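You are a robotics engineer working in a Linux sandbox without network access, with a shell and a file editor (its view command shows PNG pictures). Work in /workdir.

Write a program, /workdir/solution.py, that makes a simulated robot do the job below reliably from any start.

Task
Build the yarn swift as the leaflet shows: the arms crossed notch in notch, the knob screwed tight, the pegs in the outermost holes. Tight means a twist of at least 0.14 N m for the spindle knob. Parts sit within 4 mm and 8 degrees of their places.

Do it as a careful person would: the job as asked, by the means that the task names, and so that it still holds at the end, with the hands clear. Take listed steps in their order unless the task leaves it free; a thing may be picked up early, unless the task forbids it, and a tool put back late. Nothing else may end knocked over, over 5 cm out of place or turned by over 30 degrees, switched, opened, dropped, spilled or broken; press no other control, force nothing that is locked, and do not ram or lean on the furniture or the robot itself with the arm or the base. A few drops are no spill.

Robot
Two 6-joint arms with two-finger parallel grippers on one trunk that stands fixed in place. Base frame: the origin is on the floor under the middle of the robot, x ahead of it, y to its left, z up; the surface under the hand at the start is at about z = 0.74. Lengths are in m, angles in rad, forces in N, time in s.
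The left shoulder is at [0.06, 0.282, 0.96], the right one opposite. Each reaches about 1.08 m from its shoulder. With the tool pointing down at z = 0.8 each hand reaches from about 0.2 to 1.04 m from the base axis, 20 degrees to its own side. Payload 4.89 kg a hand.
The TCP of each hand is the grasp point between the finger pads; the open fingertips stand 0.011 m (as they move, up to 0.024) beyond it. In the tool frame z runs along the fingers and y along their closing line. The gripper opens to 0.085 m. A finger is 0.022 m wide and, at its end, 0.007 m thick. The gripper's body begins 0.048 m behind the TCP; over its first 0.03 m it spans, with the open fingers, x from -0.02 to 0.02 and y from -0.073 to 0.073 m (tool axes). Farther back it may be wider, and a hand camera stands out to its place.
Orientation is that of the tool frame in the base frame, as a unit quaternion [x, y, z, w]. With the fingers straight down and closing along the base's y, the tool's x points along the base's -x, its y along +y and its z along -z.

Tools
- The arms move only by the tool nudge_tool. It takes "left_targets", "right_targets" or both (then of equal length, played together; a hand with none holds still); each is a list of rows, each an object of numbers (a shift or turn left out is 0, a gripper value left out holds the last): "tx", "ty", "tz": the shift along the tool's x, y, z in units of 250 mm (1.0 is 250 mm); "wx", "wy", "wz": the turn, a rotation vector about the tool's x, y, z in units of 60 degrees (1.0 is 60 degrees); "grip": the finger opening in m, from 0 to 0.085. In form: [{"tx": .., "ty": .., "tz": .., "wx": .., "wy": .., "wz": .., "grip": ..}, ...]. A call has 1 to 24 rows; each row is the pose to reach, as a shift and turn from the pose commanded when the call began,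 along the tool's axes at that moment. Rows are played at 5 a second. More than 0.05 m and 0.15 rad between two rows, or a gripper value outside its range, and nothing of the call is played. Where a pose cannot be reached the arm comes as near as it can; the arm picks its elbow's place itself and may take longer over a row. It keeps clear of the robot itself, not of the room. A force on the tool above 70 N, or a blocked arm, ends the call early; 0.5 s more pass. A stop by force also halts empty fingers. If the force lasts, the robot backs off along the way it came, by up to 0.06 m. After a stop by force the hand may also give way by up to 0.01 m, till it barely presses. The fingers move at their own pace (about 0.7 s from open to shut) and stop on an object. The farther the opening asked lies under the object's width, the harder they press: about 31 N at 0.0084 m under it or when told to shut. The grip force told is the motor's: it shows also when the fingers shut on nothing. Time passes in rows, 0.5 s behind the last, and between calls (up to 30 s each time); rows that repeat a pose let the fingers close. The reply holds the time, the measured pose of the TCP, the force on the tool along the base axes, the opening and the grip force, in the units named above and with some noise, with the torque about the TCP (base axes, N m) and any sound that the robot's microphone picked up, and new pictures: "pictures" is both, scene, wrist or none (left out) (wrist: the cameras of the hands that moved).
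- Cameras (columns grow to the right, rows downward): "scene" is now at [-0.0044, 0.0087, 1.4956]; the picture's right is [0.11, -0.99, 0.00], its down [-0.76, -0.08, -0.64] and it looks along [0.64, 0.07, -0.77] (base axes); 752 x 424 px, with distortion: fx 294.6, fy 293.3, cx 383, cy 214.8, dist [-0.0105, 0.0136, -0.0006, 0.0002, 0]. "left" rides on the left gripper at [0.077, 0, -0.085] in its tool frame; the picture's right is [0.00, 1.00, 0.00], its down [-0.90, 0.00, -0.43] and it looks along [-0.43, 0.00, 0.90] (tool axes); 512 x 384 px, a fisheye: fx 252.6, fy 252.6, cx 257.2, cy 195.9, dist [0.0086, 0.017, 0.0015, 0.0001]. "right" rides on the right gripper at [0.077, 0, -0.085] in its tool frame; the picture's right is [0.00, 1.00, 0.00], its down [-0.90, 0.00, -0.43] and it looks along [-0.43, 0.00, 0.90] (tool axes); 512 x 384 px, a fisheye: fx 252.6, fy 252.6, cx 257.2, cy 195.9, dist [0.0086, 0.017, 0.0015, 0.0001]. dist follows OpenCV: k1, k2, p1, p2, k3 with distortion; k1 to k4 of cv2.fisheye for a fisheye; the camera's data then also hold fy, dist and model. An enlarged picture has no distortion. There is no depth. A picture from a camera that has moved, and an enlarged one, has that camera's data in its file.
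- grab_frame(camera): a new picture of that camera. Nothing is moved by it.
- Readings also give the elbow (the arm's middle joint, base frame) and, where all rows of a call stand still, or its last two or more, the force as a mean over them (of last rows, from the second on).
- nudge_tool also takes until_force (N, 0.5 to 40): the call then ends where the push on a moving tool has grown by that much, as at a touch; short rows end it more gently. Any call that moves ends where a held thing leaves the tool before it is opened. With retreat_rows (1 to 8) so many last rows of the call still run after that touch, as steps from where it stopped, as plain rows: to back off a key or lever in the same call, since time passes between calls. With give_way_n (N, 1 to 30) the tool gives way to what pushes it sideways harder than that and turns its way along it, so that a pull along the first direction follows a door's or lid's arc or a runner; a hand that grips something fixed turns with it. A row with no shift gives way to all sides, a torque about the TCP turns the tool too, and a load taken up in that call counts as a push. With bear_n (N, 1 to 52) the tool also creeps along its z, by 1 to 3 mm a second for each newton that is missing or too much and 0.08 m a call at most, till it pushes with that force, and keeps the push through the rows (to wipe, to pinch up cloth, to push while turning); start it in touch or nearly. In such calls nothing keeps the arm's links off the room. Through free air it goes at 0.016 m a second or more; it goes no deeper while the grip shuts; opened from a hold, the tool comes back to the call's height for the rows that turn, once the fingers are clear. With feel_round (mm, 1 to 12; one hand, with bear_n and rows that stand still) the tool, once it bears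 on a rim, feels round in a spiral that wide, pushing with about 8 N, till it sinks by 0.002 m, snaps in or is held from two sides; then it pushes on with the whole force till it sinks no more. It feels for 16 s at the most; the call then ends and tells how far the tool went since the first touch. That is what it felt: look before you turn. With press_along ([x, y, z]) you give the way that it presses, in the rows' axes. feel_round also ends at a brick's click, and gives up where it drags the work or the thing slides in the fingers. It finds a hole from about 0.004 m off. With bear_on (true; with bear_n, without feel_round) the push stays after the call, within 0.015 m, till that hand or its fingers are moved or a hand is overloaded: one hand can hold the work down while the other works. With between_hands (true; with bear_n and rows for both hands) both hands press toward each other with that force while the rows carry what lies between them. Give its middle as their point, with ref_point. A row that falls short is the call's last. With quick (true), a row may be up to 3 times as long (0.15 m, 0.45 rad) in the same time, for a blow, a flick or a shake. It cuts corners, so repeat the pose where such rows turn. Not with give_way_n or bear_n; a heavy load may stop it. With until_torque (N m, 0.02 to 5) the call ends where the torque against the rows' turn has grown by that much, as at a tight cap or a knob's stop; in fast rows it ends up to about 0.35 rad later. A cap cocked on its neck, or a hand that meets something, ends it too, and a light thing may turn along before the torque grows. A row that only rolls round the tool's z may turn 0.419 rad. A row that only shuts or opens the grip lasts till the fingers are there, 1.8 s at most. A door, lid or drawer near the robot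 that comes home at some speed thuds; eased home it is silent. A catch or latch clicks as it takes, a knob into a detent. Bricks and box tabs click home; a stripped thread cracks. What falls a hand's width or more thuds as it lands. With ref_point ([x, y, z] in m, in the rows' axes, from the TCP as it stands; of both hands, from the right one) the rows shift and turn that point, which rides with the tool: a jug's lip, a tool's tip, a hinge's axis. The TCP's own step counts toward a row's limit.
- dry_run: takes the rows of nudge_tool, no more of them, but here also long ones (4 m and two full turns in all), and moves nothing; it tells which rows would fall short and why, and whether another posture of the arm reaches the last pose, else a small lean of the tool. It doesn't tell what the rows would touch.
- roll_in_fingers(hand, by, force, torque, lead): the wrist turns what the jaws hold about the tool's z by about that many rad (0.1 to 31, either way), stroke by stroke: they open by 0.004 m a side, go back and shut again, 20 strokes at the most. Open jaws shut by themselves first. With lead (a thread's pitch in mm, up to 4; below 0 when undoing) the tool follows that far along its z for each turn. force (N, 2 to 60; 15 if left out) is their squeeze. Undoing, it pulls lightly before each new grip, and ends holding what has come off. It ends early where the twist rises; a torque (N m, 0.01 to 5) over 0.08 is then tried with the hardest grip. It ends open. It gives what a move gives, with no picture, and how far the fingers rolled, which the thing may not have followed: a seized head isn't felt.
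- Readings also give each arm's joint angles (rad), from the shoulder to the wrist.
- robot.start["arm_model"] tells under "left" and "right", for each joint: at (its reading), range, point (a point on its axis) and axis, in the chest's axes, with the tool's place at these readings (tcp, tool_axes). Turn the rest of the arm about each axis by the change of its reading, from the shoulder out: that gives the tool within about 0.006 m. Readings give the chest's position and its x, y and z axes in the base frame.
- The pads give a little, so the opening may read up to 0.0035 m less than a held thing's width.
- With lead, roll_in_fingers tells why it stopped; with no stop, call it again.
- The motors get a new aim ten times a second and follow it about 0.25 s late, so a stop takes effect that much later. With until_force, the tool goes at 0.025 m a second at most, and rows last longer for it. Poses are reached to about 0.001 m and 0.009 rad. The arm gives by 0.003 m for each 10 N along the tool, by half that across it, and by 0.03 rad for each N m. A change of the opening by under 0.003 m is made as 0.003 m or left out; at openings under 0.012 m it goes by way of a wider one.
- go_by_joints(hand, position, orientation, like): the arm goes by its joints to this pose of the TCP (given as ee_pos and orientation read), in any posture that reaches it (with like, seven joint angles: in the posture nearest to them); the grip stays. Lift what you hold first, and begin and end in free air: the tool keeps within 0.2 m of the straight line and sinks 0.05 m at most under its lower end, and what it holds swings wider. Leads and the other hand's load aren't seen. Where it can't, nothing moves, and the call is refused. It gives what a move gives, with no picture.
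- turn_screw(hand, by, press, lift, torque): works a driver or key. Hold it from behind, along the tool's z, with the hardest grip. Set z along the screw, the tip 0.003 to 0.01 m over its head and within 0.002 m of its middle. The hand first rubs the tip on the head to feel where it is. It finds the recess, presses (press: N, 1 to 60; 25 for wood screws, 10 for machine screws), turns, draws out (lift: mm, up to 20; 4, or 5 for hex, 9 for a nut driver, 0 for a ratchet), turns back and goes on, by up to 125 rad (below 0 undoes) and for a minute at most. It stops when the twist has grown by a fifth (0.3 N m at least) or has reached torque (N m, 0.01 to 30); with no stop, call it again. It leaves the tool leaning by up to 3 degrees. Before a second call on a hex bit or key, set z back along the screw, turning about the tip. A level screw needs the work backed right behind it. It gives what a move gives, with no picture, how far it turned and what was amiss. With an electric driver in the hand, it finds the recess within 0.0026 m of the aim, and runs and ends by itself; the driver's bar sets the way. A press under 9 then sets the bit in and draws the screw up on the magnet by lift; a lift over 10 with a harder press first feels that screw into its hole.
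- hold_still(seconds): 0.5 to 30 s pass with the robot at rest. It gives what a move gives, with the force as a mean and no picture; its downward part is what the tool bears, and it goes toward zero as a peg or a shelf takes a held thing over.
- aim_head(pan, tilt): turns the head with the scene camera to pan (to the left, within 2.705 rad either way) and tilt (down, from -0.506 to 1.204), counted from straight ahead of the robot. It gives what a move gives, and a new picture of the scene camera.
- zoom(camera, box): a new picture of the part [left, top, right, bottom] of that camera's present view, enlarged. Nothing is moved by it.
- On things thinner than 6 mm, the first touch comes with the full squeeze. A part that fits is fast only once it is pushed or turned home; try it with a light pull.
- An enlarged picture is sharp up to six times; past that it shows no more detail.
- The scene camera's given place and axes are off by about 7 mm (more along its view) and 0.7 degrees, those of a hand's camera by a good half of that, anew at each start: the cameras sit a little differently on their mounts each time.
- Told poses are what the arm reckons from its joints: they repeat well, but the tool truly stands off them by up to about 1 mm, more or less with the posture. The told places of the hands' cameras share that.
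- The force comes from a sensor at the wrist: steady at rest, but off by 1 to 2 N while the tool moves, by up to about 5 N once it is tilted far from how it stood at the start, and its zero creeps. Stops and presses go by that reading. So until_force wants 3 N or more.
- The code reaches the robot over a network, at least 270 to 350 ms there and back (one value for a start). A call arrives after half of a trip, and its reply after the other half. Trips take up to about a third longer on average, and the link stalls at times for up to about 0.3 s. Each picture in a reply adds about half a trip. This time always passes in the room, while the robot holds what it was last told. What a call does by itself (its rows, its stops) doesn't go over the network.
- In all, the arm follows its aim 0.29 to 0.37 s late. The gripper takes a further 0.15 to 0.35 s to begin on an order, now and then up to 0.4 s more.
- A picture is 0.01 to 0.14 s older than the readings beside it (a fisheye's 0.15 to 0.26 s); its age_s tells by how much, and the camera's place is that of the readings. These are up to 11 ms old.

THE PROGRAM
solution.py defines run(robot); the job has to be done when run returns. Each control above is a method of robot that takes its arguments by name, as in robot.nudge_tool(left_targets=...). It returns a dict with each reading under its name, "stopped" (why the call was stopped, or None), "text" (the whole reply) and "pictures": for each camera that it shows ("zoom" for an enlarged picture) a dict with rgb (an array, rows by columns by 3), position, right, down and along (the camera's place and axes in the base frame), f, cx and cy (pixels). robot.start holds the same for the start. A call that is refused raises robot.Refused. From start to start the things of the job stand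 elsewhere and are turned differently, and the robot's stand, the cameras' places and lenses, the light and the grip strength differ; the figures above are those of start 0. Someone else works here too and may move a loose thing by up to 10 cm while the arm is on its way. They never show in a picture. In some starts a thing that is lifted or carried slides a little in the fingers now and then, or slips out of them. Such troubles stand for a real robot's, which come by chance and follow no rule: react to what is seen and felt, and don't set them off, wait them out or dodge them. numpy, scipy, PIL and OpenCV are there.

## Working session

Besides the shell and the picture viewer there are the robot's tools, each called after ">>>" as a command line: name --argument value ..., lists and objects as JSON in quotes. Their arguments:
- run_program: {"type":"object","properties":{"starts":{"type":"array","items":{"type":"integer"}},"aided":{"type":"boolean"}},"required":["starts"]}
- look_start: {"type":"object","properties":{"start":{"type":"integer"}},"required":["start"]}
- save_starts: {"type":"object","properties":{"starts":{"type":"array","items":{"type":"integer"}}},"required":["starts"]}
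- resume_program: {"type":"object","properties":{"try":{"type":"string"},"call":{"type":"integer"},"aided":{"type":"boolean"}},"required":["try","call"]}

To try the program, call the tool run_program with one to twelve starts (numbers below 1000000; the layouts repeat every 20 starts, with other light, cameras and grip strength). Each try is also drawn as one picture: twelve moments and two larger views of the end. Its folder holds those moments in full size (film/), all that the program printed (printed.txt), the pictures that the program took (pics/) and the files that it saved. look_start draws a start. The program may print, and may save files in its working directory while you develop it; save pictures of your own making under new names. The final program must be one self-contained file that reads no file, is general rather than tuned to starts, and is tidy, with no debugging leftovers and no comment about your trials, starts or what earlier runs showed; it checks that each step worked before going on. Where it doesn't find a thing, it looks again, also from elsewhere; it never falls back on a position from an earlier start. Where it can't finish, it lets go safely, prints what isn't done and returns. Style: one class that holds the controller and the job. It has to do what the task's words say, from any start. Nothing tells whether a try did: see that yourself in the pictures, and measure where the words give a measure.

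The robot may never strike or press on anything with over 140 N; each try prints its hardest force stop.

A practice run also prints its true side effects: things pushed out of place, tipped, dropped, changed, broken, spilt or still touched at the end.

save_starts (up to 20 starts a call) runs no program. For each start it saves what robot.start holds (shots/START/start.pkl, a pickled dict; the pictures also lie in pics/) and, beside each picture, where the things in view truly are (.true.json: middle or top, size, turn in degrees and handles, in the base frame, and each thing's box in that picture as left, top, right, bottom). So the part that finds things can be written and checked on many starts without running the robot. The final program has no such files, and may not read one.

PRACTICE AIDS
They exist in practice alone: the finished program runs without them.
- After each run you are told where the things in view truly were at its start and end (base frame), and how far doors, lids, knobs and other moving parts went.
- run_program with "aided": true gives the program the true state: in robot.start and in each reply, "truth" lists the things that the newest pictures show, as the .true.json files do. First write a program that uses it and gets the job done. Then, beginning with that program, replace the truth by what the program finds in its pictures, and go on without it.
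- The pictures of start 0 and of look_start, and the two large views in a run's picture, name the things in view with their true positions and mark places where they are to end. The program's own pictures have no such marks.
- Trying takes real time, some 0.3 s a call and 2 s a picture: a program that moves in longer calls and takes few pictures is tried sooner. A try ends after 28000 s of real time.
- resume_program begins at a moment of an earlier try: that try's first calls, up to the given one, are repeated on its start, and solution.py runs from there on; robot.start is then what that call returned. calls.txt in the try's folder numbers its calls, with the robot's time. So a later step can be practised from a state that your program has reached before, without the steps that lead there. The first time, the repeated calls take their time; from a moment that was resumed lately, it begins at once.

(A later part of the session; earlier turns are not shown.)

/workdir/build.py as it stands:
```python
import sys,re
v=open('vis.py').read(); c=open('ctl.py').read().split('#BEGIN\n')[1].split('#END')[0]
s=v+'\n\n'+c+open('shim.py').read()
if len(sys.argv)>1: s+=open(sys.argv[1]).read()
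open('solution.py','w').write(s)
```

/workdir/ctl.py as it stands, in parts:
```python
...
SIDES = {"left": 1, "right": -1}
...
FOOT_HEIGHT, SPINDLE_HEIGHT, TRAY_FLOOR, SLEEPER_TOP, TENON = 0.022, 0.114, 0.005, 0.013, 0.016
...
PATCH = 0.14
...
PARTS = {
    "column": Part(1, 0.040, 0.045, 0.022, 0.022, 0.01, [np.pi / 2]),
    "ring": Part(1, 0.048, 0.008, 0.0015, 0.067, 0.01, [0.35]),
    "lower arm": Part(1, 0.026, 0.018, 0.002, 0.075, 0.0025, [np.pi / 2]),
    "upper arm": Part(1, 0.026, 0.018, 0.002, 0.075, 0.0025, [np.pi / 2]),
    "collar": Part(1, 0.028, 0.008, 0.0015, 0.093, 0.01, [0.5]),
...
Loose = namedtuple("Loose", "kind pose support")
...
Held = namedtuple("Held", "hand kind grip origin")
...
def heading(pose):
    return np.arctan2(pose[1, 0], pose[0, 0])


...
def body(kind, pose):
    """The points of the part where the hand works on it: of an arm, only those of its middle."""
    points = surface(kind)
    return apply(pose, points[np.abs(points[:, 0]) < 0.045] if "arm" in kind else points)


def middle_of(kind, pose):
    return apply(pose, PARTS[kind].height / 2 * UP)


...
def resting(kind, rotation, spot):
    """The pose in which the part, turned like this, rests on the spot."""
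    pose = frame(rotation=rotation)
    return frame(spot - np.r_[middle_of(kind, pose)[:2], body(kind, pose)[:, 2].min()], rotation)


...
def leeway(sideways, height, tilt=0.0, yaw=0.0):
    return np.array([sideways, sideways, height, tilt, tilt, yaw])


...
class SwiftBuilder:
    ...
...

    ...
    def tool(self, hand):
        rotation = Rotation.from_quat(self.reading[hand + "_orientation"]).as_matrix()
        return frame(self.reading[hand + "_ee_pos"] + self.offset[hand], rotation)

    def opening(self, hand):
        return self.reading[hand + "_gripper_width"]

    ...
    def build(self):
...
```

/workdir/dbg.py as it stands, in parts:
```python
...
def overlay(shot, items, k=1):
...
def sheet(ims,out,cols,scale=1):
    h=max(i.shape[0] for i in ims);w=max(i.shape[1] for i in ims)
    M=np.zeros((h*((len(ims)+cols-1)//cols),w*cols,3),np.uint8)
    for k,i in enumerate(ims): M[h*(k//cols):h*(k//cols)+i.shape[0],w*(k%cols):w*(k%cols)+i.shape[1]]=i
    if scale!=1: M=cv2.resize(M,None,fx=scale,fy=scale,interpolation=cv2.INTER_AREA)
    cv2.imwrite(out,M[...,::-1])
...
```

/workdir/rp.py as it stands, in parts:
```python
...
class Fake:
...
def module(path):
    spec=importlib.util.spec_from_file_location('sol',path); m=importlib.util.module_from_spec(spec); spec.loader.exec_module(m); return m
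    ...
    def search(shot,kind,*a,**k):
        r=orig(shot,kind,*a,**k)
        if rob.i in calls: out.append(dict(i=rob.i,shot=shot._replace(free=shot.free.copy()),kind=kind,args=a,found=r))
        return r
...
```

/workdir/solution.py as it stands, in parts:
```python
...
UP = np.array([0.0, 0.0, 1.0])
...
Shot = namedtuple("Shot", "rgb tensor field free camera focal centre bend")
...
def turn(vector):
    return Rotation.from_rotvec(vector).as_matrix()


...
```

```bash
        free[np.hypot(columns - centre[0], rows - centre[1]) > 1.1 * picture["f"]] = 0
    focal = np.array([picture["f"], picture.get("fy", picture["f"])])
    return Shot(rgb, *edge_maps(rgb), free, camera, focal, centre, bend)


def picture_axes(picture):
    return Rotation.from_matrix(np.array([picture[key] for key in ("right", "down", "along")]).T).as_matrix()


def leeway(sideways, height, tilt=0.0, yaw=0.0):
    return np.array([sideways, sideways, height, tilt, tilt, yaw])


def best_of(sightings):
    return max(sightings, key=lambda seen: seen.support)


def unless_beaten(expected, rivals):
    """The expected sighting, unless one of the rivals fits the picture much better."""
    if expected.support > 0.75:
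        return expected
    rival = best_of(rivals)
    note("  rival", expected, rival)
    return rival if rival.support > expected.support + 0.2 else expected


def close_up(shot, kind, pose, radius):
    """A loose part near this pose in an enlarged picture; a level one may also have come to rest askew."""
    askew = leeway(0.005, 0.005, 0.1, 0.05)
    rivals = (search(shot, kind, raised(pose, rise), radius + 0.004, askew)[0] for rise in (-0.007, 0, 0.007, 0.014))
    if pose[2, 2] < 0.9999:
        return best_of(rivals)
    return unless_beaten(search(shot, kind, pose, radius, leeway(0.005, 0.003, 0, 0.03 * ("arm" in kind)))[0], rivals)


class SwiftBuilder:
    def __init__(self, robot):
        self.robot = robot
        self.troubles = (RuntimeError, robot.Refused)
        self.reading = dict(robot.start)
        self.offset = {hand: np.zeros(3) for hand in SIDES}
        self.aim = {hand: self.tool(hand) for hand in SIDES}
        self.mount = {hand: CAMERA_MOUNT for hand in SIDES}
        self.hand = "right"
        self.held = None
        self.foot = WORK_MIDDLE
        self.cross = -np.pi / 2
        self.loose = []
        self.placed = []
        self.fixtures = np.zeros((0, 3))

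    def wanted(self, kind):
        """How many parts of this kind are still to be put on."""
        return PARTS[kind].count - sum(kind == done for done, _ in self.placed)

    # ---- moving

    def call(self, control, **arguments):
        reply = getattr(self.robot, control)(**arguments)
        self.reading.update(reply)
        return reply

    def tool(self, hand):
        rotation = Rotation.from_quat(self.reading[hand + "_orientation"]).as_matrix()
        return frame(self.reading[hand + "_ee_pos"] + self.offset[hand], rotation)

    def opening(self, hand):
        return self.reading[hand + "_gripper_width"]

    def play(self, hand, steps, grip=None, **options):
        """Plays rows (shifts and turns along the tool's axes); True if they ended at the touch that was asked for."""
        rows = [dict(zip(("tx", "ty", "tz", "wx", "wy", "wz"), np.r_[step[:3] / 0.25, step[3:] * 3 / np.pi].tolist()))
                for step in steps]
        if grip is not None:
            rows = [dict(row, grip=float(grip)) for row in rows]
        stopped = self.call("nudge_tool", **{hand + "_targets": rows}, **options)["stopped"]
        aim, tool = self.aim[hand] @ frame(steps[-1][:3], turn(steps[-1][3:])), self.tool(hand)
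        touched = stopped is not None and "as much as was asked" in stopped
        if touched:
            way = unit(aim[:3, 3] - self.aim[hand][:3, 3])
            aim[:3, 3] += way * (way @ (tool[:3, 3] - aim[:3, 3]))
        lag = step_between(aim, tool)
        if stopped and not touched or np.linalg.norm(lag[:3]) > 0.005 or np.linalg.norm(lag[3:]) > 0.02:
            note("resync", lag * 1e3, tool[:3, 3] * 1e3)
            aim = tool
        self.aim[hand] = aim
        if self.held and self.opening(self.held.hand) < 0.003:
            kind, self.held = self.held.kind, None
            raise RuntimeError("the %s has left the fingers" % kind)
        if stopped and not touched:
            raise RuntimeError(stopped)
        return touched

    def move(self, hand, goal, grip=None):
        step = step_between(self.aim[hand], goal)
        count = int(np.ceil(1.5 * max(np.linalg.norm(step[:3]) / 0.045, np.linalg.norm(step[3:]) / 0.14, 0.1)))
        if count > 23:
            self.move(hand, frame(apply(self.aim[hand], step[:3] / 2), self.aim[hand][:3, :3] @ turn(step[3:] / 2)), grip)
            self.move(hand, goal, grip)
            return
        share = np.append(np.arange(1, count + 1) / count, 1)
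        self.play(hand, (share ** 2 * (3 - 2 * share))[:, None] * step, grip)
        if np.linalg.norm(self.tool(hand)[:3, 3] - goal[:3, 3]) > 0.01:
            raise RuntimeError("the %s arm fell short of a pose" % hand)
        self.aim[hand][:3, 3] += 0.5 * (self.tool(hand)[:3, 3] - self.aim[hand][:3, 3])

    def overhead(self, tool, held=None):
        """The tool pose, raised if need be so that the hand and what it holds clear everything on the bench."""
        skyline = SPINDLE_HEIGHT if self.wanted("peg") == 4 else PARTS["peg"].level + PARTS["peg"].height
        bottom = lowest(tool, 0.01)
        if held:
            bottom = min(bottom, apply(tool @ held.grip, surface(held.kind))[:, 2].min())
        return raised(tool, max(self.foot[2] + skyline + 0.012 - bottom, 0))

    def load(self, hand):
        return self.held if self.held and self.held.hand == hand else None

    def rise(self, hand):
        over = self.overhead(self.aim[hand], self.load(hand))
        if over[2, 3] > self.aim[hand][2, 3] + 2 * MM:
            self.move(hand, over)

    def travel(self, hand, goal, grip=None):
        """Goes up, across and down, and turns the wrist the way round that its last joint allows."""
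        self.rise(hand)
        here, over = self.aim[hand][:3, 3].copy(), self.overhead(goal, self.load(hand))
        spins = [spin(hand, pose) for pose in (self.aim[hand], over)]
        if np.ptp(spins) > 2:
            self.move(hand, frame(here, pointing_down(bearing(hand, here) - np.mean(spins))))
        self.move(hand, over, grip)
        if over[2, 3] > goal[2, 3]:
            self.move(hand, goal)

    def view_from(self, hand, goal):
        """Goes with open fingers to this pose, or as near to it as the arm reaches."""
        inward = unit((shoulder(hand) - goal[:3, 3]) * [1, 1, 0])
        poses = [frame(way * inward) @ goal for way in np.arange(0, 0.3, 0.01)]
        self.travel(hand, next((pose for pose in poses if reachable(hand, self.overhead(pose))), goal), WIDE_OPEN)

    def lower(self, hand, depth, slow_first=0.0, slow_last=0.005, force=5.0, sway=0.0):
        """Lowers the hand by depth or to a touch; True if it touched. It goes slowly over the first and the last
        stretch, and with a sway it circles on the way, so that a part finds into its hole."""
        slow_first, slow_last = min(slow_first, depth / 2), min(slow_last, depth / 2)
        marks = np.unique(np.r_[np.arange(MM, slow_first, MM), np.linspace(slow_first, depth - slow_last, 5)[1:],
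                                depth - np.arange(0, slow_last, MM)].round(5))
        rows = np.arange(len(marks))
        radii = sway * np.interp(rows, [1, 3, rows[-1] - 3, rows[-1]], [0, 1, 0.7, 0])
        shifts = np.c_[radii * np.cos(rows), radii * np.sin(rows), -marks] @ self.aim[hand][:3, :3]
        return self.play(hand, np.c_[shifts, 0 * shifts], until_force=force)

    def set_grip(self, hand, opening):
        self.play(hand, np.zeros((2, 6)), min(opening, WIDE_OPEN))

    def park(self, hand):
        goal = frame(self.foot + [-0.05, SIDES[hand] * 0.4, 0.28], pointing_down())
        if np.linalg.norm(step_between(self.aim[hand], goal)) > 0.03:
            self.travel(hand, goal)

    def take_over(self, hand):
        """Makes this the working hand, with the other one out of its way."""
        self.hand = hand
        self.park(OTHER[hand])
        return hand

    def hand_for(self, point):
        """The hand on the point's side of the foot; in the middle the working hand will do."""
        side = point[1] - self.foot[1]
        return self.take_over(self.hand if abs(side) < 0.1 else "left" if side > 0 else "right")

    # ---- looking

    def look(self, hand, at=None, margin=0.01):
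        """A picture from a hand's camera: the whole view, or enlarged around the points at."""
        if at is None:
            picture = self.call("grab_frame", camera=hand)["pictures"][hand]
        else:
            lens = self.robot.start["pictures"][hand]
            camera = self.tool(hand) @ self.mount[hand]
            pixels = project(Shot(*[None] * 4, camera, lens["f"], [lens["cx"], lens["cy"]], lens["dist"]), at)
            border = margin * lens["f"] / np.linalg.norm(at - camera[:3, 3], axis=1).min()
            middle, half = (pixels.min(0) + pixels.max(0)) / 2, max(np.ptp(pixels, axis=0).max() / 2 + border, 45)
            box = np.clip(np.r_[middle - half, middle + half], 0, lens["rgb"].shape[1::-1] * 2)
            picture = self.call("zoom", camera=hand, box=[int(side) for side in box])["pictures"]["zoom"]
        tool = frame(self.tool(hand)[:3, 3], picture_axes(picture) @ CAMERA_MOUNT[:3, :3].T)
        shot = make_shot(picture, tool @ self.mount[hand])
        for box in gripper_boxes(self.opening(hand)):
            mask_out(shot, apply(tool, corners_of(box)))
        return shot

    def spot_foot(self, picture):
        shot = make_shot(picture, frame(picture["position"], picture_axes(picture)))
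        seen = search(shot, "foot", frame(WORK_MIDDLE), 0.35, leeway(0.3, 0.002), 4)[0]
        note("spot", seen)
        if seen.support > 0.45:
            self.foot = seen.pose[:3, 3]
        return seen.support > 0.45

    def find_foot(self):
        """Finds the foot roughly with the head's camera, if need be with the hands aside and the head turned."""
        if self.spot_foot(self.call("grab_frame", camera="scene")["pictures"]["scene"]):
            return
        for hand in SIDES:
            self.travel(hand, frame((0.5, SIDES[hand] * 0.55, 1.1), pointing_down()))
        for pan, tilt in ((0, 0.9), (0.3, 0.8), (-0.3, 0.8), (0, 1.1)):
            if self.spot_foot(self.call("aim_head", pan=pan, tilt=tilt)["pictures"]["scene"]):
                return
        raise RuntimeError("the foot is not to be seen")

    def calibrate(self, hand):
        """Finds how the hand's camera sits on its mount from several views of the foot; gives the foot's place."""
        views = [(0, 0, 0, 0), (0, -0.4, 0, 0.015), (0, 0.45, 0, -0.015), (1.4, 0, 0, 0.03),
                 (0, 0, 0.35, 0), (0, 0, -0.35, 0), (-1.4, 0, 0, -0.03)]
        marks = np.array([FOOT_HEIGHT * UP, SPINDLE_HEIGHT * UP])
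        spread, shots, foot, mount = leeway(0.02, 0.02, 0.02), [], self.foot, self.mount[hand]
        self.take_over(hand)
        azimuth = np.arctan2(*(foot - shoulder(hand))[1::-1])
        for yaw, tilt, roll, aside in views:
            rotations = [pointing_down(azimuth + yaw, share * tilt, share * roll) for share in (1, 0.7, 0.4, 0)]
            poses = [frame(foot + marks[1] - rotation @ [0.015, aside, 0.055], rotation) for rotation in rotations]
            self.view_from(hand, next((pose for pose in poses if reachable(hand, pose)), poses[-1]))
            shots.append(self.look(hand, apply(frame(foot), surface("foot")), 0.012 if shots else 0.03))
            if len(shots) == 1:
                first = best_of(search(shots[0], "foot", frame(foot + rise * UP), 0.06, spread)[0]
                                for rise in np.linspace(-0.014, 0.014, 5))
                if first.support < 0.45:
                    raise RuntimeError("the foot is not where it was seen")
                foot = first.pose[:3, 3]
        tools = [shot.camera @ np.linalg.inv(mount) for shot in shots]

        def misses(values, seen):
            errors = [apply(tool @ stepped(CAMERA_MOUNT, values[:6]), points) - values[6:] - marks
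                      for tool, points in zip(tools, seen)]
            return np.r_[np.ravel(errors) / (0.3 * MM), values[:6] / np.repeat([0.005, 0.008], 3)]

        for radius, rises in ((0.015, (-0.006, 0, 0.006)), (0.003, (0,))):
            sighted = []
            for tool, shot in zip(tools, shots):
                shot = shot._replace(camera=tool @ mount)
                found = best_of(search(shot, "foot", frame(foot + rise * UP), radius, spread, 2)[0] for rise in rises)
                sighted.append(apply(np.linalg.inv(shot.camera) @ found.pose, marks))
            solved = least_squares(misses, np.r_[np.zeros(6), foot], loss="soft_l1", x_scale=MM, args=(sighted,))
            mount, foot = stepped(CAMERA_MOUNT, solved.x[:6]), solved.x[6:]
        worst = np.abs(solved.fun[:-6]).reshape(len(views), -1).max(1) * 0.3 * MM
        note("mount", solved.x * 1e3, worst * 1e3)
        if np.sum(worst > MM) > 1:
            raise RuntimeError("the views of the foot don't agree")
        self.mount[hand] = mount
        return foot

    def get_bearings(self):
        """Finds the foot, calibrates both hand cameras on it and makes both arms reckon alike."""
        self.find_foot()
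        self.foot = self.calibrate("right")
        foot = self.calibrate("left")
        if np.linalg.norm(self.foot - foot) > 0.004:
            self.foot = foot
        self.offset["left"] = self.offset["left"] + self.foot - foot
        self.aim["left"][:3, 3] += self.foot - foot

    def look_down_on(self, point):
        hand = self.hand_for(point)
        self.view_from(hand, frame((point[0] + 0.017, point[1], self.foot[2] + 0.255), pointing_down()))
        return hand

    def known(self, kind, pose):
        """The loose part that was seen standing just like this before, if there is one."""
        for thing in self.loose:
            same = thing.kind == kind or thing.kind == OTHER.get(kind)
            if same and abs(thing.pose[2, 2]) > 0.999 and apart(thing.pose[:3, 3], pose[:3, 3]) < 0.006:
                if "arm" not in kind or abs(wrapped(heading(thing.pose) - heading(pose), np.pi)) < 0.02:
                    return thing
        return None

    def find_arms(self, hand, centre):
        """The loose arms that lie flat; one that lies the wrong way up is given as a flipped one."""
        shot, seen = self.look(hand), []
        for pose in arms_by_holes(shot, centre + (SLEEPER_TOP + ARM_HEIGHT) * UP):
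            pose = fit(shot, "upper arm", pose, leeway(0.004, 0.004, 0, 0.03), windows=(2, 1.5)).pose
            if apart(pose[:3, 3], self.foot) < 0.05 or any(apart(pose[:3, 3], arm.pose[:3, 3]) < 0.02 for arm in seen):
                continue
            arm = self.known("upper arm", pose)
            if not arm:
                close = self.look(hand, body("upper arm", pose), 0.015)
                arm = best_of(Loose(kind, *close_up(close, kind, pose, 0.004)) for kind in ("lower arm", "upper arm"))
                note("arm", arm.kind, Sighting(*arm[1:]))
            if sum(other.kind == arm.kind for other in seen) >= self.wanted(arm.kind):
                arm = Loose(OTHER[arm.kind], flipped(arm.kind, arm.pose), arm.support)
            if arm.support > 0.5:
                seen.append(arm)
        return seen

    def find_standing(self, hand, shot, centre):
        """The loose turned parts that stand upright."""
        hints = [Loose(kind, *hint) for kind in PARTS if self.wanted(kind) and kind in SECTIONS
                 for hint in search(shot, kind, frame(centre + TRAY_FLOOR * UP), PATCH, leeway(1, 0.004),
                                    self.wanted(kind) + 4)
                 if hint.support > 0.42 and apart(hint.pose[:3, 3], self.foot) > 0.085]
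        seen = []
        for kind, pose, support in sorted(hints, key=lambda hint: (not self.known(*hint[:2]), -hint.support)):
            thing, points = self.known(kind, pose), body(kind, pose)
            if not thing and in_view(shot, points):
                thing = Loose(kind, *search(self.look(hand, points), kind, pose, 0.004, leeway(0.004, 0.004))[0])
                note("  checked", kind, round(support, 2), Sighting(*thing[1:]))
            if thing and thing.support > 0.55 and not any(thing is other for other in seen):
                seen.append(thing)
                mask_out(shot, points)
        return seen

    def find_toppled(self, hand, shot, centre, kind):
        """A loose part of this kind that has fallen over, as a list of one or none."""
        model, floor = ("notch", SLEEPER_TOP) if "arm" in kind else (kind, TRAY_FLOOR)
        priors = [resting(kind, turn(yaw * UP) @ turn([fall, 0, 0]), centre + floor * UP)
                  for fall in PARTS[kind].falls for yaw in np.radians(np.arange(0, 360, 6))]
        hints = [hint for prior in priors for hint in search(shot, model, prior, PATCH, leeway(1, 0.004, 0.03, 0.1), 2)]
        checked = []
        for pose, support in sorted(hints, key=lambda hint: -hint.support):
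            pose = flipped(kind, pose) if kind == "upper arm" else pose
            new = all(apart(middle_of(kind, pose), middle_of(kind, thing.pose)) > 0.01 for thing in checked)
            if new and support > 0.4 and len(checked) < 4 and in_view(shot, body(kind, pose)):
                checked.append(Loose(kind, *close_up(self.look(hand, body(kind, pose), 0.015), kind, pose, 0.004)))
                note("  toppled", kind, Sighting(pose, support), Sighting(*checked[-1][1:]))
        return [best_of(checked)] if any(thing.support > 0.6 for thing in checked) else []

    def survey(self, point, kinds, toppled=False):
        """Looks over the bench around point for loose parts, above all for these kinds; gives those it sees."""
        centre = np.r_[point[:2], self.foot[2]]
        hand = self.look_down_on(centre)
        shot = self.look(hand, centre + corners_of([(-PATCH, -PATCH, 0), (PATCH, PATCH, 0)]), 0.015)
        seen = self.find_standing(hand, shot, centre)
        if any("arm" in kind for kind in kinds):
            seen += self.find_arms(hand, centre)
        for kind in kinds if toppled else ():
            if all(thing.kind != kind for thing in seen):
                seen += self.find_toppled(hand, shot, centre, kind)
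        unseen = [thing for thing in self.loose
                  if all(apart(thing.pose[:3, 3], other.pose[:3, 3]) > 0.015 for other in seen)]
        likely = seen + sorted(unseen, key=lambda thing: -apart(thing.pose[:3, 3], centre))
        self.loose = [thing for kind in PARTS for thing in [one for one in likely if one.kind == kind][:self.wanted(kind)]]
        return seen

    def patches(self):
        """Places from which the bench around the foot is seen piece by piece, those beside it first."""
        rows = ((-0.06, (0.34, -0.34)), (-0.18, (0,)), (-0.06, (-0.2, -0.5, 0.2, 0.5)),
                (-0.2, (0.48, 0.25, -0.25, -0.48)), (0.06, (-0.48, -0.25, 0, 0.25, 0.48)))
        return [self.foot + [x, y, 0] for x, ys in rows for y in ys]

    def missing(self):
        return [kind for kind in PARTS if sum(thing.kind == kind for thing in self.loose) < self.wanted(kind)]

    def take_stock(self):
        for point in self.patches():
            if self.missing():
                self.survey(point, self.missing() if abs(point[1] - self.foot[1]) < 0.3 else [])
        note("stock", self.missing(), *("\n  %s %s %.2f" % (t.kind, t.pose[:3, 3] * 1e3, t.support) for t in self.loose))
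        self.mark_trays()

    def mark_trays(self):
        """Notes the racks, each known by its pair of pegs, and the rims of the trays that they stand in."""
        for first, second in combinations([thing.pose[:3, 3] for thing in self.loose if thing.kind == "peg"], 2):
            if abs(apart(first, second) - 0.09) < 0.005:
                middle, along = (first + second) / 2, first - second
                rack = frame((*middle[:2], self.foot[2]), turn(np.arctan2(along[1], along[0]) * UP))
                boxes = [[(-0.08, -0.015, 0), (0.08, 0.015, 0.024)]]
                for side in (-1, 1):
                    boxes += [np.sort([(side * 0.115, -0.15, 0), (side * 0.12, 0.15, 0.023)], 0),
                              np.sort([(-0.12, side * 0.145, 0), (0.12, side * 0.15, 0.023)], 0)]
                self.fixtures = np.vstack([self.fixtures, *(apply(rack, filled(box)) for box in boxes)])

    def forget(self, thing):
        self.loose = [other for other in self.loose if other is not thing]

    def locate(self, kind, side):
        """A loose part of this kind, seen just now, by choice from this side of the bench; it is sought where it was,
        and then all over the bench."""
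        places = sorted((middle_of(kind, thing.pose) for thing in self.loose if thing.kind == kind),
                        key=lambda point: -side * point[1]) or [self.aim[self.hand][:3, 3].copy()]
        for point in places + sorted(self.patches(), key=lambda point: apart(point, places[0])):
            seen = [thing for thing in self.survey(point, [kind], toppled=True) if thing.kind == kind]
            if seen:
                return min(seen, key=lambda thing: apart(thing.pose[:3, 3], point))
        raise LookupError("no loose %s is to be seen" % kind)

    # ---- picking up and letting go

    def grasp_tilt(self, hand, kind, end):
        """The least tilt of the hand on the part with which the arm reaches the part's place."""
        _, target, mouth = self.target(kind, end)
        over = frame(apply(target, mouth) + [0.015, 0, 0.02])
        for tilt in np.arange(0, 0.65, 0.1) if PARTS[kind].hold > 0.02 else [0.0]:
            tool = grasp_pose(kind, over, bearing(hand, over[:3, 3]), tilt)
            if reachable(hand, self.overhead(tool, Held(hand, kind, np.linalg.inv(tool) @ over, over))):
                break
        return tilt

    def best_grasp(self, hand, kind, pose, end, others):
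        """The grasp that the arm can take and that leaves the hand the most room among the points others."""
        tilt = self.grasp_tilt(hand, kind, end) if pose[2, 2] > 0.7 else 0.0
        bottom = body(kind, pose)[:, 2].min()

        def merit(grasp):
            lifted = self.overhead(raised(grasp.tool, 0.07), Held(hand, kind, np.linalg.inv(grasp.tool) @ pose, pose))
            possible = reachable(hand, lifted) and lowest(grasp.tool, grasp.width) > bottom
            space, yaw = room(grasp, others), wrapped(heading(grasp.tool) + np.pi + 0.3 * ("arm" in kind))
            return possible, space > 0.5 * MM, space - grasp.cost - MM * abs(yaw)

        grasp = max(grasps(kind, pose, tilt), key=merit)
        note("grasp", kind, "yaw", np.degrees(wrapped(heading(grasp.tool) + np.pi)).round(), "tilt", tilt, grasp[1:], merit(grasp), room(grasp, others))
        return grasp

    def take(self, hand, kind, pose, grasp):
        """Lowers the open hand round the part and shuts it; gives how the part then sits in the hand."""
        self.move(hand, just_above(kind, pose, grasp))
        self.lower(hand, self.aim[hand][2, 3] - grasp.tool[2, 3])
        if self.tool(hand)[2, 3] > grasp.tool[2, 3] + 0.002:
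            fingertips = [box[1] * [0, 1, 1] for box in gripper_boxes(self.opening(hand))[::4]]
            self.fixtures = np.vstack([self.fixtures, apply(self.tool(hand), fingertips)])
            raise RuntimeError("the fingers met something beside the %s" % kind)
        self.set_grip(hand, 0)
        note("gripped", self.opening(hand), self.reading[hand + "_ft_force"], step_between(grasp.tool, self.tool(hand)) * 1e3)
        if abs(self.opening(hand) + 0.0015 - grasp.width) > 0.0045:
            self.set_grip(hand, max(grasp.width, self.opening(hand)) + SPARE)
            raise RuntimeError("the fingers did not shut on the %s" % kind)
        return np.linalg.inv(self.tool(hand)) @ pose

    def shove(self, hand, thing, grasp, others):
        """Drags an arm away from what lies too close beside it, with the shut fingertips on its middle."""
        kind, pose, _ = thing
        middle, side = middle_of(kind, pose), grasp.tool[:3, 1]
        away = -side * np.sign(side @ (others[np.argmin(np.linalg.norm(others - middle, axis=1))] - middle))
        top = np.r_[middle[:2], body(kind, pose)[:, 2].max() + fingertip(0) + 0.004]
        self.travel(hand, frame(top, pointing_down(heading(grasp.tool) + np.pi)), 0)
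        if self.lower(hand, 0.02, 0.01, 0.01):
            way = self.aim[hand][:3, :3].T @ (away * [1, 1, 0])
            self.play(hand, np.outer(np.arange(1, 10) * 0.002, np.r_[way, 0, 0, 0]))

    def pick(self, thing, end):
        kind, pose, _ = thing
        hand = self.hand_for(pose[:3, 3])
        things = [other[:2] for other in self.loose if other is not thing] + [("foot", frame(self.foot))]
        things += [(done, self.seat(done, place)) for done, place in self.placed]
        others = np.vstack([self.fixtures, *(apply(place, surface(other)) for other, place in things)])
        others = others[apart(others, pose[:3, 3]) < 0.2]
        grasp = self.best_grasp(hand, kind, pose, end, others)
        if "arm" in kind and room(grasp, others) < 0.5 * MM and apart(pose[:3, 3], self.foot) > 0.05:
            self.shove(hand, thing, grasp, others)
            raise RuntimeError("there was no room for the fingers beside the %s" % kind)
        self.travel(hand, raised(just_above(kind, pose, grasp), 0.026), grasp.width + SPARE)
        found = close_up(self.look(hand, body(kind, pose)), kind, pose, 0.008)
        note("pick", kind, found, (found.pose[:3, 3] - pose[:3, 3]) * 1e3)
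        if found.support < 0.45:
            raise RuntimeError("the %s is not where it was" % kind)
        grasp = grasp._replace(tool=found.pose @ np.linalg.inv(pose) @ grasp.tool)
        self.held = Held(hand, kind, self.take(hand, kind, found.pose, grasp), found.pose)

    def hold_out(self):
        """Holds a toppled part out between the arms with the hand level, which turns it upright by a quarter."""
        hand, kind = self.held[:2]

        def holding(roll, tilt):
            rotation = pointing_down(bearing(hand, MEETING_POINT), tilt) @ turn(roll * UP)
            return frame(MEETING_POINT - rotation @ middle_of(kind, self.held.grip), rotation)

        roll = max((np.pi / 2, -np.pi / 2, 0), key=lambda roll: round((holding(roll, np.pi / 2) @ self.held.grip)[2, 2]))
        self.travel(hand, holding(roll, 0))
        self.check_grip(self.look(hand, body(kind, self.tool(hand) @ self.held.grip), 0.018))
        self.move(hand, holding(roll, np.pi / 2))

    def hand_over(self, end):
        """Takes the part that one hand holds out from above with the other one."""
        giver, kind, grip, origin = self.held
        taker, pose, opening = OTHER[giver], self.tool(giver) @ grip, self.opening(giver) + SPARE
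        others = np.vstack([apply(self.tool(giver), filled(box, 0.005)) for box in hand_boxes(opening)])
        grasp = self.best_grasp(taker, kind, pose, end, others)
        over = raised(grasp.tool, 0.07)
        self.move(taker, raised(self.aim[taker], over[2, 3] - self.aim[taker][2, 3]))
        self.travel(taker, over, grasp.width + SPARE)
        try:
            grip = self.take(taker, kind, pose, grasp)
        except self.troubles:
            self.move(taker, over)
            raise
        if "arm" in kind:
            rotation = turn(wrapped(heading(origin) - heading(pose), np.pi) * UP) @ pose[:3, :3]
            spot = np.r_[middle_of(kind, origin)[:2], body(kind, origin)[:, 2].min()]
        else:
            rotation, spot = pose[:3, :3], self.foot + [0.09, SIDES[taker] * 0.13, 0]
        self.held, self.hand = Held(taker, kind, grip, resting(kind, rotation, spot)), taker
        try:
            self.set_grip(giver, opening)
        finally:
            self.move(giver, self.aim[giver] @ frame((0, 0, -0.08)))
        self.park(giver)

    def release(self):
        hand, self.held = self.held.hand, None
        self.set_grip(hand, self.opening(hand) + SPARE + 0.002)
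        self.rise(hand)

    def let_go(self):
        """Sets a part that is still in the hand down where it came from, and lifts the hand clear."""
        if self.held:
            hand, kind, grip, origin = self.held
            try:
                self.take_over(hand)
                self.travel(hand, raised(origin, 0.025) @ np.linalg.inv(grip))
                self.lower(hand, 0.027, slow_first=0.012, sway=MM * (kind == "peg"))
            except self.troubles as trouble:
                print("While setting the %s down: %s" % (kind, trouble))
        if self.held:
            self.release()
        self.rise(self.hand)

    # ---- putting in place

    def seat(self, kind, end=0):
        """Where the part belongs; end counts the ends of the cross, from that of the lower arm on the right."""
        quarter = end if PARTS[kind].count > 1 else kind == "upper arm"
        pose = frame(self.foot + PARTS[kind].level * UP, turn((self.cross + quarter * np.pi / 2) * UP))
        return pose @ frame((ARM_HOLES[-1] * (PARTS[kind].count > 1), 0, 0))

    def target(self, kind, end):
        """What the part goes onto or into: its kind, its pose, and the point of it where the part enters."""
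        if kind == "peg":
            return "arm end", raised(self.seat(kind, end), TENON), np.zeros(3)
        if kind == "roller":
            return "peg", self.seat("peg", end), PARTS["peg"].height * UP
        return "tip", frame(self.foot + SPINDLE_HEIGHT * UP), np.zeros(3)

    def holding_at(self, point):
        """The tool pose that holds the part upright at point, and an arm along its seat."""
        hand, kind, grip, _ = self.held
        yaw = heading(self.seat(kind)) if "arm" in kind else bearing(hand, point)
        rotation = swing(pointing_down(yaw) @ grip[:3, 2], UP) @ pointing_down(yaw)
        if "arm" in kind:
            rotation = turn(wrapped(yaw - heading(rotation @ grip[:3, :3]), np.pi) * UP) @ rotation
        return frame(point - rotation @ grip[:3, 3], rotation)

    def check_grip(self, shot):
        """Finds how the part sits in the fingers now, where it may have slid or swung."""
        hand, kind, grip, _ = self.held
        tool = shot.camera @ np.linalg.inv(self.mount[hand])
        spread = leeway(0.003, 0.003, 0.04, 0.02) if "arm" in kind else leeway(0.002, 0.002, 0.003)
        shifted = (tool @ frame((0, 0, slide), turn([0, angle, 0])) @ grip
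                   for slide in (0, 0.005, 0.01) for angle in np.linspace(-0.3, 0.3, 13))
        found = unless_beaten(search(shot, kind, tool @ grip, 0.006, spread)[0],
                              (search(shot, kind, pose, 0.006, spread, 1)[0] for pose in shifted))
        note("in hand", kind, found, "change", step_between(grip, np.linalg.inv(tool) @ found.pose) * 1e3, "open", self.opening(hand))
        if found.support < 0.4:
            raise RuntimeError("the %s is not seen clearly in the hand" % kind)
        self.held = self.held._replace(grip=np.linalg.inv(tool) @ found.pose)
        mask_out(shot, outline(shot, kind, found.pose)[0])

    def take_aim(self, end):
        """Holds the part beside its target and sights both in one picture; gives the point where it enters."""
        hand, kind = self.held[:2]
        target_kind, target, mouth = self.target(kind, end)
        beyond = turn(bearing(hand, target[:3, 3]) * UP)[:, 0] * (0.006 + PARTS[kind].width * 0.3)
        aside = self.seat(kind)[:3, 1] * 0.03 if "arm" in kind else beyond
        self.travel(hand, self.holding_at(apply(target, mouth) + 0.02 * UP + aside))
        shot = self.look(hand, np.vstack([body(kind, self.tool(hand) @ self.held.grip), apply(target, mouth)]), 0.018)
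        self.check_grip(shot)
        found = search(shot, target_kind, target, 0.008,
                       leeway(0.004, 0.0003, 0.02 * (target_kind == "peg"), 0.02 * (target_kind == "arm end")))[0]
        note("target", target_kind, found, (apply(found.pose, mouth) - apply(target, mouth)) * 1e3)
        if found.support < 0.45:
            raise RuntimeError("the place for the %s is not where it was" % kind)
        if target_kind != "tip":
            self.cross += wrapped(np.arctan2(*(found.pose[:3, 3] - self.foot)[1::-1]) - heading(target))
        elif kind == "upper arm":
            lower = fit(shot, "lower arm", self.seat("lower arm"), leeway(0.001, 0.001, 0.01, 0.05))
            note("lower", lower)
            self.cross = heading(lower.pose) if lower.support > 0.4 else self.cross
        return apply(found.pose, mouth)

    def insert(self, end):
        """Lowers the part onto its place, a little too far: the cross gives way, so only a stop tells of a miss."""
        hand, kind = self.held[:2]
        force = 10.0 if kind in ("column", "ring", "collar", "knob") else 5.0
        for attempt in range(5):
            point, level = self.take_aim(end) + 0.003 * UP, self.seat(kind, end)[2, 3]
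            self.move(hand, self.holding_at(point))
            sway = min(attempt * 0.5 + 0.8 * (kind == "peg"), 2) * MM
            self.lower(hand, point[2] - level + 0.003, 0.009, 0.008, force, sway)
            short = apply(self.tool(hand), self.held.grip[:3, 3])[2] - level
            note("inserted", short * 1e3, self.reading[hand + "_ft_force"], self.reading[hand + "_torque"])
            if short < PARTS[kind].slack:
                return
        raise RuntimeError("the %s does not go home" % kind)

    def sight_on(self, kind, seat):
        """The part as a picture shows it in this place or a little above it; None if it isn't there."""
        hand = self.hand
        if apart(self.aim[hand][:3, 3], seat[:3, 3]) > 0.05 or self.aim[hand][2, 3] > seat[2, 3] + 0.16:
            hand = self.hand_for(seat[:3, 3])
            self.view_from(hand, frame(seat[:3, 3] + (PARTS[kind].height + 0.05) * UP, pointing_down()))
        shot = self.look(hand, body(kind, seat), 0.015)
        spread = leeway(0.001, 0.003, 0.02, 0.05) if "arm" in kind else leeway(0.002, 0.003, 0.02)
        found = best_of(search(shot, kind, raised(seat, rise), 0.004, spread)[0] for rise in (0, 0.005, 0.01))
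        note("sits", kind, found, (found.pose[:3, 3] - seat[:3, 3]) * 1e3)
        return Loose(kind, *found) if found.support > 0.45 else None

    def sits(self, thing, seat):
        return thing is not None and abs(thing.pose[2, 3] - seat[2, 3]) < 0.003

    def find_swift(self):
        """Looks again where the foot stands and how the cross is turned."""
        shot = self.look(self.look_down_on(self.foot))
        found = unless_beaten(fit(shot, "foot", frame(self.foot), leeway(0.003, 0.0003)),
                              search(shot, "foot", frame(self.foot), 0.13, leeway(0.1, 0.0003)))
        note("foot", found)
        if found.support > 0.35 and apart(found.pose[:3, 3], self.foot) > 0.002:
            self.foot = found.pose[:3, 3]
        if not self.wanted("lower arm"):
            kind, period = ("lower arm", np.pi) if self.wanted("upper arm") else ("upper arm", np.pi / 2)
            seat = self.seat(kind)
            found = best_of(fit(shot, kind, seat @ frame(rotation=turn(yaw * UP)), leeway(0.002, 0.002, 0, 0.05))
                            for yaw in np.radians(np.arange(-90, 90, 2)))
            note("cross", found)
            if found.support > 0.45:
                self.cross += wrapped(heading(found.pose) - heading(seat), period)

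    def put_on(self, kind, end=0, side=0):
        """Brings a part to its place and sees it sit there; after any trouble it looks again and begins anew."""
        there = None
        for _ in range(8):
            taken, offered = None, False
            try:
                taken = there or self.locate(kind, side)
                self.pick(taken, end)
                while self.held.grip[2, 2] > -0.7:
                    self.hold_out()
                    self.hand_over(end)
                offered = True
                self.insert(end)
                self.release()
            except self.troubles as trouble:
                print("Trouble with the %s: %s" % (kind, trouble))
                note("TROUBLE")
                self.let_go()
                self.find_swift()
            there = self.sight_on(kind, self.seat(kind, end)) if offered or there else None
            if there:
                self.forget(taken)
            if self.sits(there, self.seat(kind, end)):
                self.cross = heading(there.pose) if kind == "lower arm" else self.cross
                self.placed.append((kind, end))
                return
        raise RuntimeError("the %s could not be put on" % kind)

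    def twist(self, hand):
        """Twists the knob on by hand, little by little; gives the greatest twist that it stood."""
        rest, greatest = self.reading[hand + "_torque"][2], 0.0
        self.set_grip(hand, 0)
        for _ in range(12):
            self.play(hand, np.outer([0.01, 0.02, 0.02, 0.02], [0, 0, 0, 0, 0, 1]))
            greatest = max(greatest, self.reading[hand + "_torque"][2] - rest)
            note("twist", self.reading[hand + "_torque"][2] - rest)
            if greatest >= TWIST_AIM:
                break
        self.set_grip(hand, PARTS["knob"].width + SPARE)
        return greatest

    def tighten(self):
        hand, part = self.hand, PARTS["knob"]
        for _ in range(6):
            self.travel(hand, raised(grasp_pose("knob", self.seat("knob"), 0), 0.04), part.width + SPARE)
            shot = self.look(hand, body("knob", self.seat("knob")), 0.015)
            knob = best_of(fit(shot, "knob", frame(self.foot + level * UP), leeway(0.002, 0.002, 0.02))
                           for level in np.linspace(KNOB_HOME, part.level, 4))
            note("knob", knob)
            if knob.support < 0.45:
                raise RuntimeError("the knob is not on the spindle")
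            grasp = grasp_pose("knob", frame(knob.pose[:3, 3]), 0)
            self.move(hand, raised(grasp, 0.025))
            self.lower(hand, 0.025)
            for _ in range(3):
                reply = self.call("roll_in_fingers", hand=hand, by=24.0, force=15.0, torque=TWIST_AIM, lead=THREAD_LEAD)
                self.aim[hand] = self.tool(hand)
                level = knob.pose[2, 3] + self.aim[hand][2, 3] - grasp[2, 3] - self.foot[2]
                note("rolled", level * 1e3, reply["stopped"])
                if reply["stopped"] or level < KNOB_HOME - MM:
                    break
            tight = self.twist(hand) >= TWIST_LEAST
            self.rise(hand)
            home = frame(self.foot + KNOB_HOME * UP)
            if tight and self.sits(self.sight_on("knob", home), home):
                return
        raise RuntimeError("the knob does not get tight")

    # ---- the job

    def prepare(self):
        for attempt in range(3):
            try:
                self.get_bearings()
                break
            except RuntimeError as trouble:
                if attempt == 2:
                    raise
                print("Looking again: %s" % trouble)
        self.take_stock()

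    def put_on_ends(self, kind):
        """Serves the four ends of the cross, first the two that suit the working hand, each pair from its side."""
        self.find_swift()
        side = SIDES[self.hand]
        across = side * np.array([0.3 * np.sign(self.foot[1]), 1, 0])
        for index, end in enumerate(sorted(range(4), key=lambda end: -across @ self.seat(kind, end)[:3, 3])):
            self.put_on(kind, end, side if index < 2 else -side)

    def steps(self):
        steps = [("finding the parts", self.prepare)]
        steps += [(kind, partial(self.put_on, kind)) for kind, part in PARTS.items() if part.count == 1]
        steps += [("tightening the knob", self.tighten)]
        return steps + [(kind + "s", partial(self.put_on_ends, kind)) for kind in ("peg", "roller")]

    def build(self):
        steps = self.steps()
        try:
            while steps:
                steps[0][1]()
                steps.pop(0)
        except (*self.troubles, LookupError) as trouble:
            print("Stopped: %s. Not done: %s." % (trouble, ", ".join(name for name, _ in steps)))
        else:
            print("The swift is built.")
        for finish in (self.let_go, *(partial(self.park, hand) for hand in SIDES)):
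            try:
                finish()
            except self.troubles as trouble:
                print("While clearing the hands: %s" % trouble)


def run(robot):
    SwiftBuilder(robot).build()
#END
def note(*a): pass
EOF
python3 build.py && python3 -c "import ctl"; sed -n 28,62p runs/010_start16/printed.txt | cut -c1-170;  grep -n "" runs/009_start7/printed.txt | sed -n 42,66p | cut -c1-170
```

```text
  peg [ 601.75 -246.54  745.57] 0.76 
  peg [ 601.17 -337.19  745.86] 0.68 
  column [521.24 354.03 744.66] 0.93 
  ring [535.28 453.17 745.27] 0.84 
  roller [690.45 335.37 745.73] 0.87 
  peg [624.33 436.06 746.  ] 0.82 
  roller [703.2  424.55 745.33] 0.85 
  peg [611.57 346.23 746.09] 0.77
#60   checked peg 0.45 <[445.81 220.51 745.41] ax [ 0. -0.] h -0.0 s 0.33>
#60 room column 0.0 0.0 12.00000000000001
#63 pick column <[521.44 354.3  745.23] ax [-0. -0.] h -0.0 s 0.97> [0.2  0.27 0.56]
#66 gripped 0.0397 [0.4, 0.5, 0.1] [ 0.23 -0.34  0.34  4.   -2.   -2.  ]
#69   free column <[660.24  36.89 874.42] ax [-3.34 -0.2 ] h -0.1 s 0.94> unswung <[660.22  36.92 874.35] ax [-0.53 -1.01] h -0.1 s 0.94>
#69 in hand column <[660.22  36.92 874.35] ax [-0.53 -1.01] h -0.1 s 0.94> change [-0.1  -0.24 -0.08 -0.28 -0.91  0.  ] open 0.0397
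#69 target tip <[642.84  37.24 854.29] ax [ 0. -0.] h -0.0 s 0.75> [0.11 0.19 0.02]
#71 inserted -0.12843465814105226 [0.5, -0.5, 1.1] [0.03, 0.05, 0.0]
#74 sits column <[642.86  37.08 762.57] ax [-1.79  0.33] h -90.0 s 0.85> [0.13 0.03 0.3 ]
#76 room ring 0.0 0.0 12.00000000000001
#79 pick ring <[535.11 453.28 745.72] ax [-0. -0.] h -0.0 s 0.90> [-0.18  0.11  0.45]
#82 gripped 0.0477 [-0.2, -0.4, 0.6] [-0.61 -0.11 -0.18  6.   -2.   -2.  ]
#83 TEXT nudge_tool stopped in row 6 (left hand): the held thing left the tool; the commanded pose is now the measured one
#83 resync [ 0.1  -0.15  1.21  2.    0.   -2.  ] [535.21 452.97 889.37]
Trouble with the ring: stopped in row 6 (left hand): the held thing left the tool; the commanded pose is now the measured one
#83 TROUBLE
#88 foot <[641.96  36.21 740.24] ax [ 0. -0.] h -0.0 s 0.76>
#91 sits ring <[645.34  35.95 810.64] ax [ 0.99 -0.24] h -90.0 s 0.08> [ 2.61 -1.1   3.37]
#95   checked peg 0.44 <[513.98 476.47 745.75] ax [0. 0.] h 0.0 s 0.19>
#95 room ring 0.0 0.0 12.00000000000001
#98 pick ring <[534.86 453.2  745.26] ax [-0. -0.] h -0.0 s 0.89> [-0.42  0.03 -0.01]
#101 gripped 0.0467 [-0.1, 0.6, 0.2] [-0.25 -0.03 -0.04  4.    2.   -2.  ]
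#104   free ring <[666.63  36.87 873.98] ax [-7.35 14.01] h -0.1 s 0.90> unswung <[666.36  36.97 874.2 ] ax [2.49 0.85] h -0.1 s 0.86>
#104 in hand ring <[666.36  36.97 874.2 ] ax [2.49 0.85] h -0.1 s 0.86> change [ 3.16  0.09 -0.45 -0.2  -0.07 -0.  ] open 0.0445
#104 target tip <[642.62  36.86 854.27] ax [-0.  0.] h 0.0 s 0.76> [-0.11 -0.19 -0.  ]
#106 inserted 0.5215702731686811 [-0.3, 0.3, 0.8] [-0.02, -0.03, 0.0]
#109 sits ring <[643.04  37.49 807.85] ax [-1.73  0.65] h -90.0 s 0.76> [0.31 0.45 0.58]
42:#75 room ring 0.0 0.0 12.00000000000001
43:#78 pick ring <[452.5  281.23 745.15] ax [-0. -0.] h -0.0 s 0.88> [-0.25 -0.28  0.53]
44:#81 gripped 0.0481 [0.3, 0.3, 0.5] [-0.55 -0.15  0.11 -2.    2.    0.  ]
45:#84 in hand ring <[ 630.76 -111.74  873.19] ax [-10.26  -0.71] h -0.1 s 0.94> change [  0.27   0.04  -0.46   0.7  -10.54   0.  ] open 0.0481
46:#84 target tip <[ 609.94 -111.59  853.75] ax [0. 0.] h -0.0 s 0.80> [0.22 0.19 0.03]
47:#86 inserted -0.1259338360405371 [0.2, 0.4, 0.7] [-0.07, 0.01, 0.01]
48:#89 sits ring <[ 609.83 -111.63  807.07] ax [-3.93  0.67] h -90.0 s 0.71> [0.12 0.16 0.35]
49:#92   checked collar 0.43 <[ 421.79 -111.67  745.2 ] ax [0. 0.] h 0.0 s 0.26>
50:#93   checked collar 0.43 <[ 475.76 -112.41  745.92] ax [-0. -0.] h 0.0 s 0.28>
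51:#97 pick lower arm <[ 419.93 -111.13  753.39] ax [0. 0.] h -91.7 s 0.71> [0.04 0.27 0.46]
52:#100 gripped 0.0259 [0.4, 0.4, 1.3] [-0.51 -0.15 -0.25  0.    0.   -3.39]
53:#101 TEXT nudge_tool stopped in row 5 (left hand): the held thing left the tool; the commanded pose is now the measured one
54:#101 resync [ 0.6   0.15 -0.27  0.   -0.   -3.39] [ 418.95 -145.72  892.01]
55:Trouble with the lower arm: stopped in row 5 (left hand): the held thing left the tool; the commanded pose is now the measured one
56:#101 TROUBLE
57:#105   checked collar 0.43 <[ 476.85 -110.23  745.13] ax [-0.  0.] h -0.0 s 0.32>
58:#108 foot <[ 609.29 -112.34  739.69] ax [ 0. -0.] h -0.0 s 0.75>
59:#111 sits lower arm <[ 605.51 -111.83  813.81] ax [-2.09  2.05] h -88.9 s 0.10> [-4.21 -0.05 -0.91]
60:#115   checked collar 0.43 <[ 476.17 -112.3   746.12] ax [-0. -0.] h 0.0 s 0.30>
61:#119   checked collar 0.44 <[ 475.89 -112.72  745.77] ax [-0.  0.] h 0.0 s 0.28>
62:#158   checked peg 0.45 <[340.03 227.79 744.73] ax [ 0. -0.] h 0.0 s 0.31>
63:#167   checked knob 0.47 <[532.22 336.87 743.4 ] ax [-0. -0.] h -0.0 s 0.19>
64:Stopped: no loose lower arm is to be seen. Not done: lower arm, upper arm, collar, knob, tightening the knob, pegs, rollers.
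65:real 570 cpu 85
```

```bash
cd /workdir && python3 - <<'EOF'
s=open('ctl.py').read()
a='''        if self.held and self.opening(self.held.hand) < 0.003:
'''
b='''        if self.held and (self.opening(self.held.hand) < 0.003 or "left the tool" in (stopped or "")):
'''
assert a in s; open('ctl.py','w').write(s.replace(a,b))
EOF
cat > state.py <<'EOF'
"""state.py RUN CALL body.py : solution.py that goes on from that call with the controller's state of then"""
import rp,sys,pickle,base64,io,contextlib,os,subprocess,numpy as np
run,call='runs/'+sys.argv[1],int(sys.argv[2])
cache='tmp/state_%s_%d.pkl'%(sys.argv[1],call)
def get(run,call):
    m=rp.module(run+'/solution.py'); m.note=lambda *a:None; rob=rp.Fake(run,call); b=m.SwiftBuilder(rob)
    with contextlib.redirect_stdout(io.StringIO()):
        try: b.build()
        except rp.End: pass
    placed=getattr(b,'placed',None)
    if placed is None: placed=[(k,0) for k in m.PARTS if m.PARTS[k].count==1 and not b.wanted[k]]
    return dict(offset=b.offset,mount=b.mount,hand=b.hand,foot=b.foot,cross=b.cross,loose=[tuple(t) for t in b.loose],placed=placed,fixtures=b.fixtures,held=tuple(b.held) if b.held else None)
if not os.path.exists(cache): pickle.dump(get(run,call),open(cache,'wb'))
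import zlib
blob=base64.b64encode(zlib.compress(open(cache,'rb').read())).decode()
open('tmp/x.py','w').write('''
import base64 as _b64, zlib as _z
def _restore(rec):
    b=SwiftBuilder(rec); s=_pickle.loads(_z.decompress(_b64.b64decode("%s")))
    b.__dict__.update(s); b.loose=[Loose(*t) for t in b.loose]; b.held=Held(*b.held) if b.held else None
    b.aim={h:b.tool(h) for h in SIDES}
    return b
def _run(rec):
    _body(_restore(rec))
'''%blob+open(sys.argv[3]).read())
subprocess.run(['python3','build.py','tmp/x.py'])
EOF
cat > t12.py <<'EOF'
"""toppled search on the recorded patch pictures"""
import rp,sys,pickle,time,dbg,io,contextlib
from ctl import *
np.set_printoptions(precision=2,suppress=True,linewidth=200)
ims=[]
for run,calls in (('runs/009_start7',range(102,125)),('runs/010_start16',range(121,145))):
    m=rp.module(run+'/solution.py'); m.note=lambda *a:None; rob=rp.Fake(run,max(calls)); b=m.SwiftBuilder(rob); got=[]
    orig=m.search
    def spy(shot,kind,prior,radius,*a):
        if rob.i in calls and radius==PATCH and (not got or got[-1][0]!=rob.i): got.append((rob.i,Shot(*shot._replace(free=shot.free.copy())),prior[:3,3]-TRAY_FLOOR*UP))
        return orig(shot,kind,prior,radius,*a)
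    m.search=spy
    with contextlib.redirect_stdout(io.StringIO()):
        try: b.build()
        except rp.End: pass
    pickle.dump([(i,tuple(s),c) for i,s,c in got],open('tmp/patch_%s.pkl'%run[5:],'wb'))
    for i,shot,centre in got[:2]:
        t=time.time(); kind="lower arm"
        priors=[resting(kind,turn(yaw*UP)@turn([np.pi/2,0,0]),centre+SLEEPER_TOP*UP) for yaw in np.radians(np.arange(0,360,6))]
        hints=sorted([h for p in priors for h in search(shot,"notch",p,PATCH,leeway(1,0.004,0.03,0.1),2)],key=lambda h:-h.support)
        print(run,i,centre,time.time()-t)
        for h in hints[:8]: print('   ',middle_of(kind,h.pose)*1e3,np.degrees(heading(h.pose)).round(1),round(h.support,2))
        ims.append(dbg.overlay(shot,[("notch",h.pose) for h in hints[:3]],2))
dbg.sheet(ims,'tmp/a.png',2,0.75)
EOF
python3 t12.py
```

```text
runs/009_start7 104 [ 0.42 -0.15  0.74] 24.856295824050903
    [ 338.46 -275.24  765.84] -89.7 0.76
    [ 338.46 -275.21  765.84] -89.7 0.74
    [ 438.23 -115.19  766.73] 89.0 0.73
    [ 438.22 -115.24  766.75] 89.1 0.73
    [ 338.5  -283.64  765.88] -89.9 0.73
    [ 338.37 -256.82  765.85] -89.7 0.7
    [309.   -54.17 766.01] 134.5 0.59
    [307.47 -52.62 766.11] 134.8 0.58
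runs/009_start7 114 [ 0.42 -0.11  0.74] 25.78236436843872
    [ 438.03 -115.24  766.47] 89.1 0.79
    [ 438.03 -115.26  766.44] 89.2 0.79
    [ 338.28 -243.21  766.13] -90.0 0.79
    [ 338.3  -251.68  765.78] -89.8 0.75
    [ 338.3  -251.65  765.8 ] -89.7 0.71
    [ 338.16 -219.08  765.86] -89.5 0.7
    [306.41 -27.44 766.06] 134.9 0.65
    [308.09 -29.15 766.02] 134.6 0.64
runs/010_start16 123 [0.46 0.   0.74] 25.498350143432617
    [477.95  30.82 767.07] 90.0 0.84
    [477.98  30.82 766.97] 90.1 0.84
    [ 386.87 -132.11  766.2 ] -89.7 0.64
    [600.19  95.28 766.05] -150.4 0.64
    [ 387.2  -141.3   766.27] -88.7 0.58
    [319.11 -40.67 766.49] -135.3 0.57
    [318.71  37.2  766.56] -45.4 0.57
    [325.52  30.25 766.71] -45.1 0.56
runs/010_start16 133 [0.46 0.04 0.74] 25.707828044891357
    [477.86  30.18 767.48] 90.0 0.83
    [477.87  30.18 767.44] 90.1 0.83
    [477.88  30.17 767.37] 90.2 0.82
    [333.4  -28.95 766.05] 44.6 0.56
    [316.14  64.67 766.49] -45.3 0.54
    [327.89  -9.11 766.44] -135.3 0.53
    [477.98 -74.19 766.55] 89.9 0.53
    [596.51 -32.39 766.26] 162.4 0.51
```

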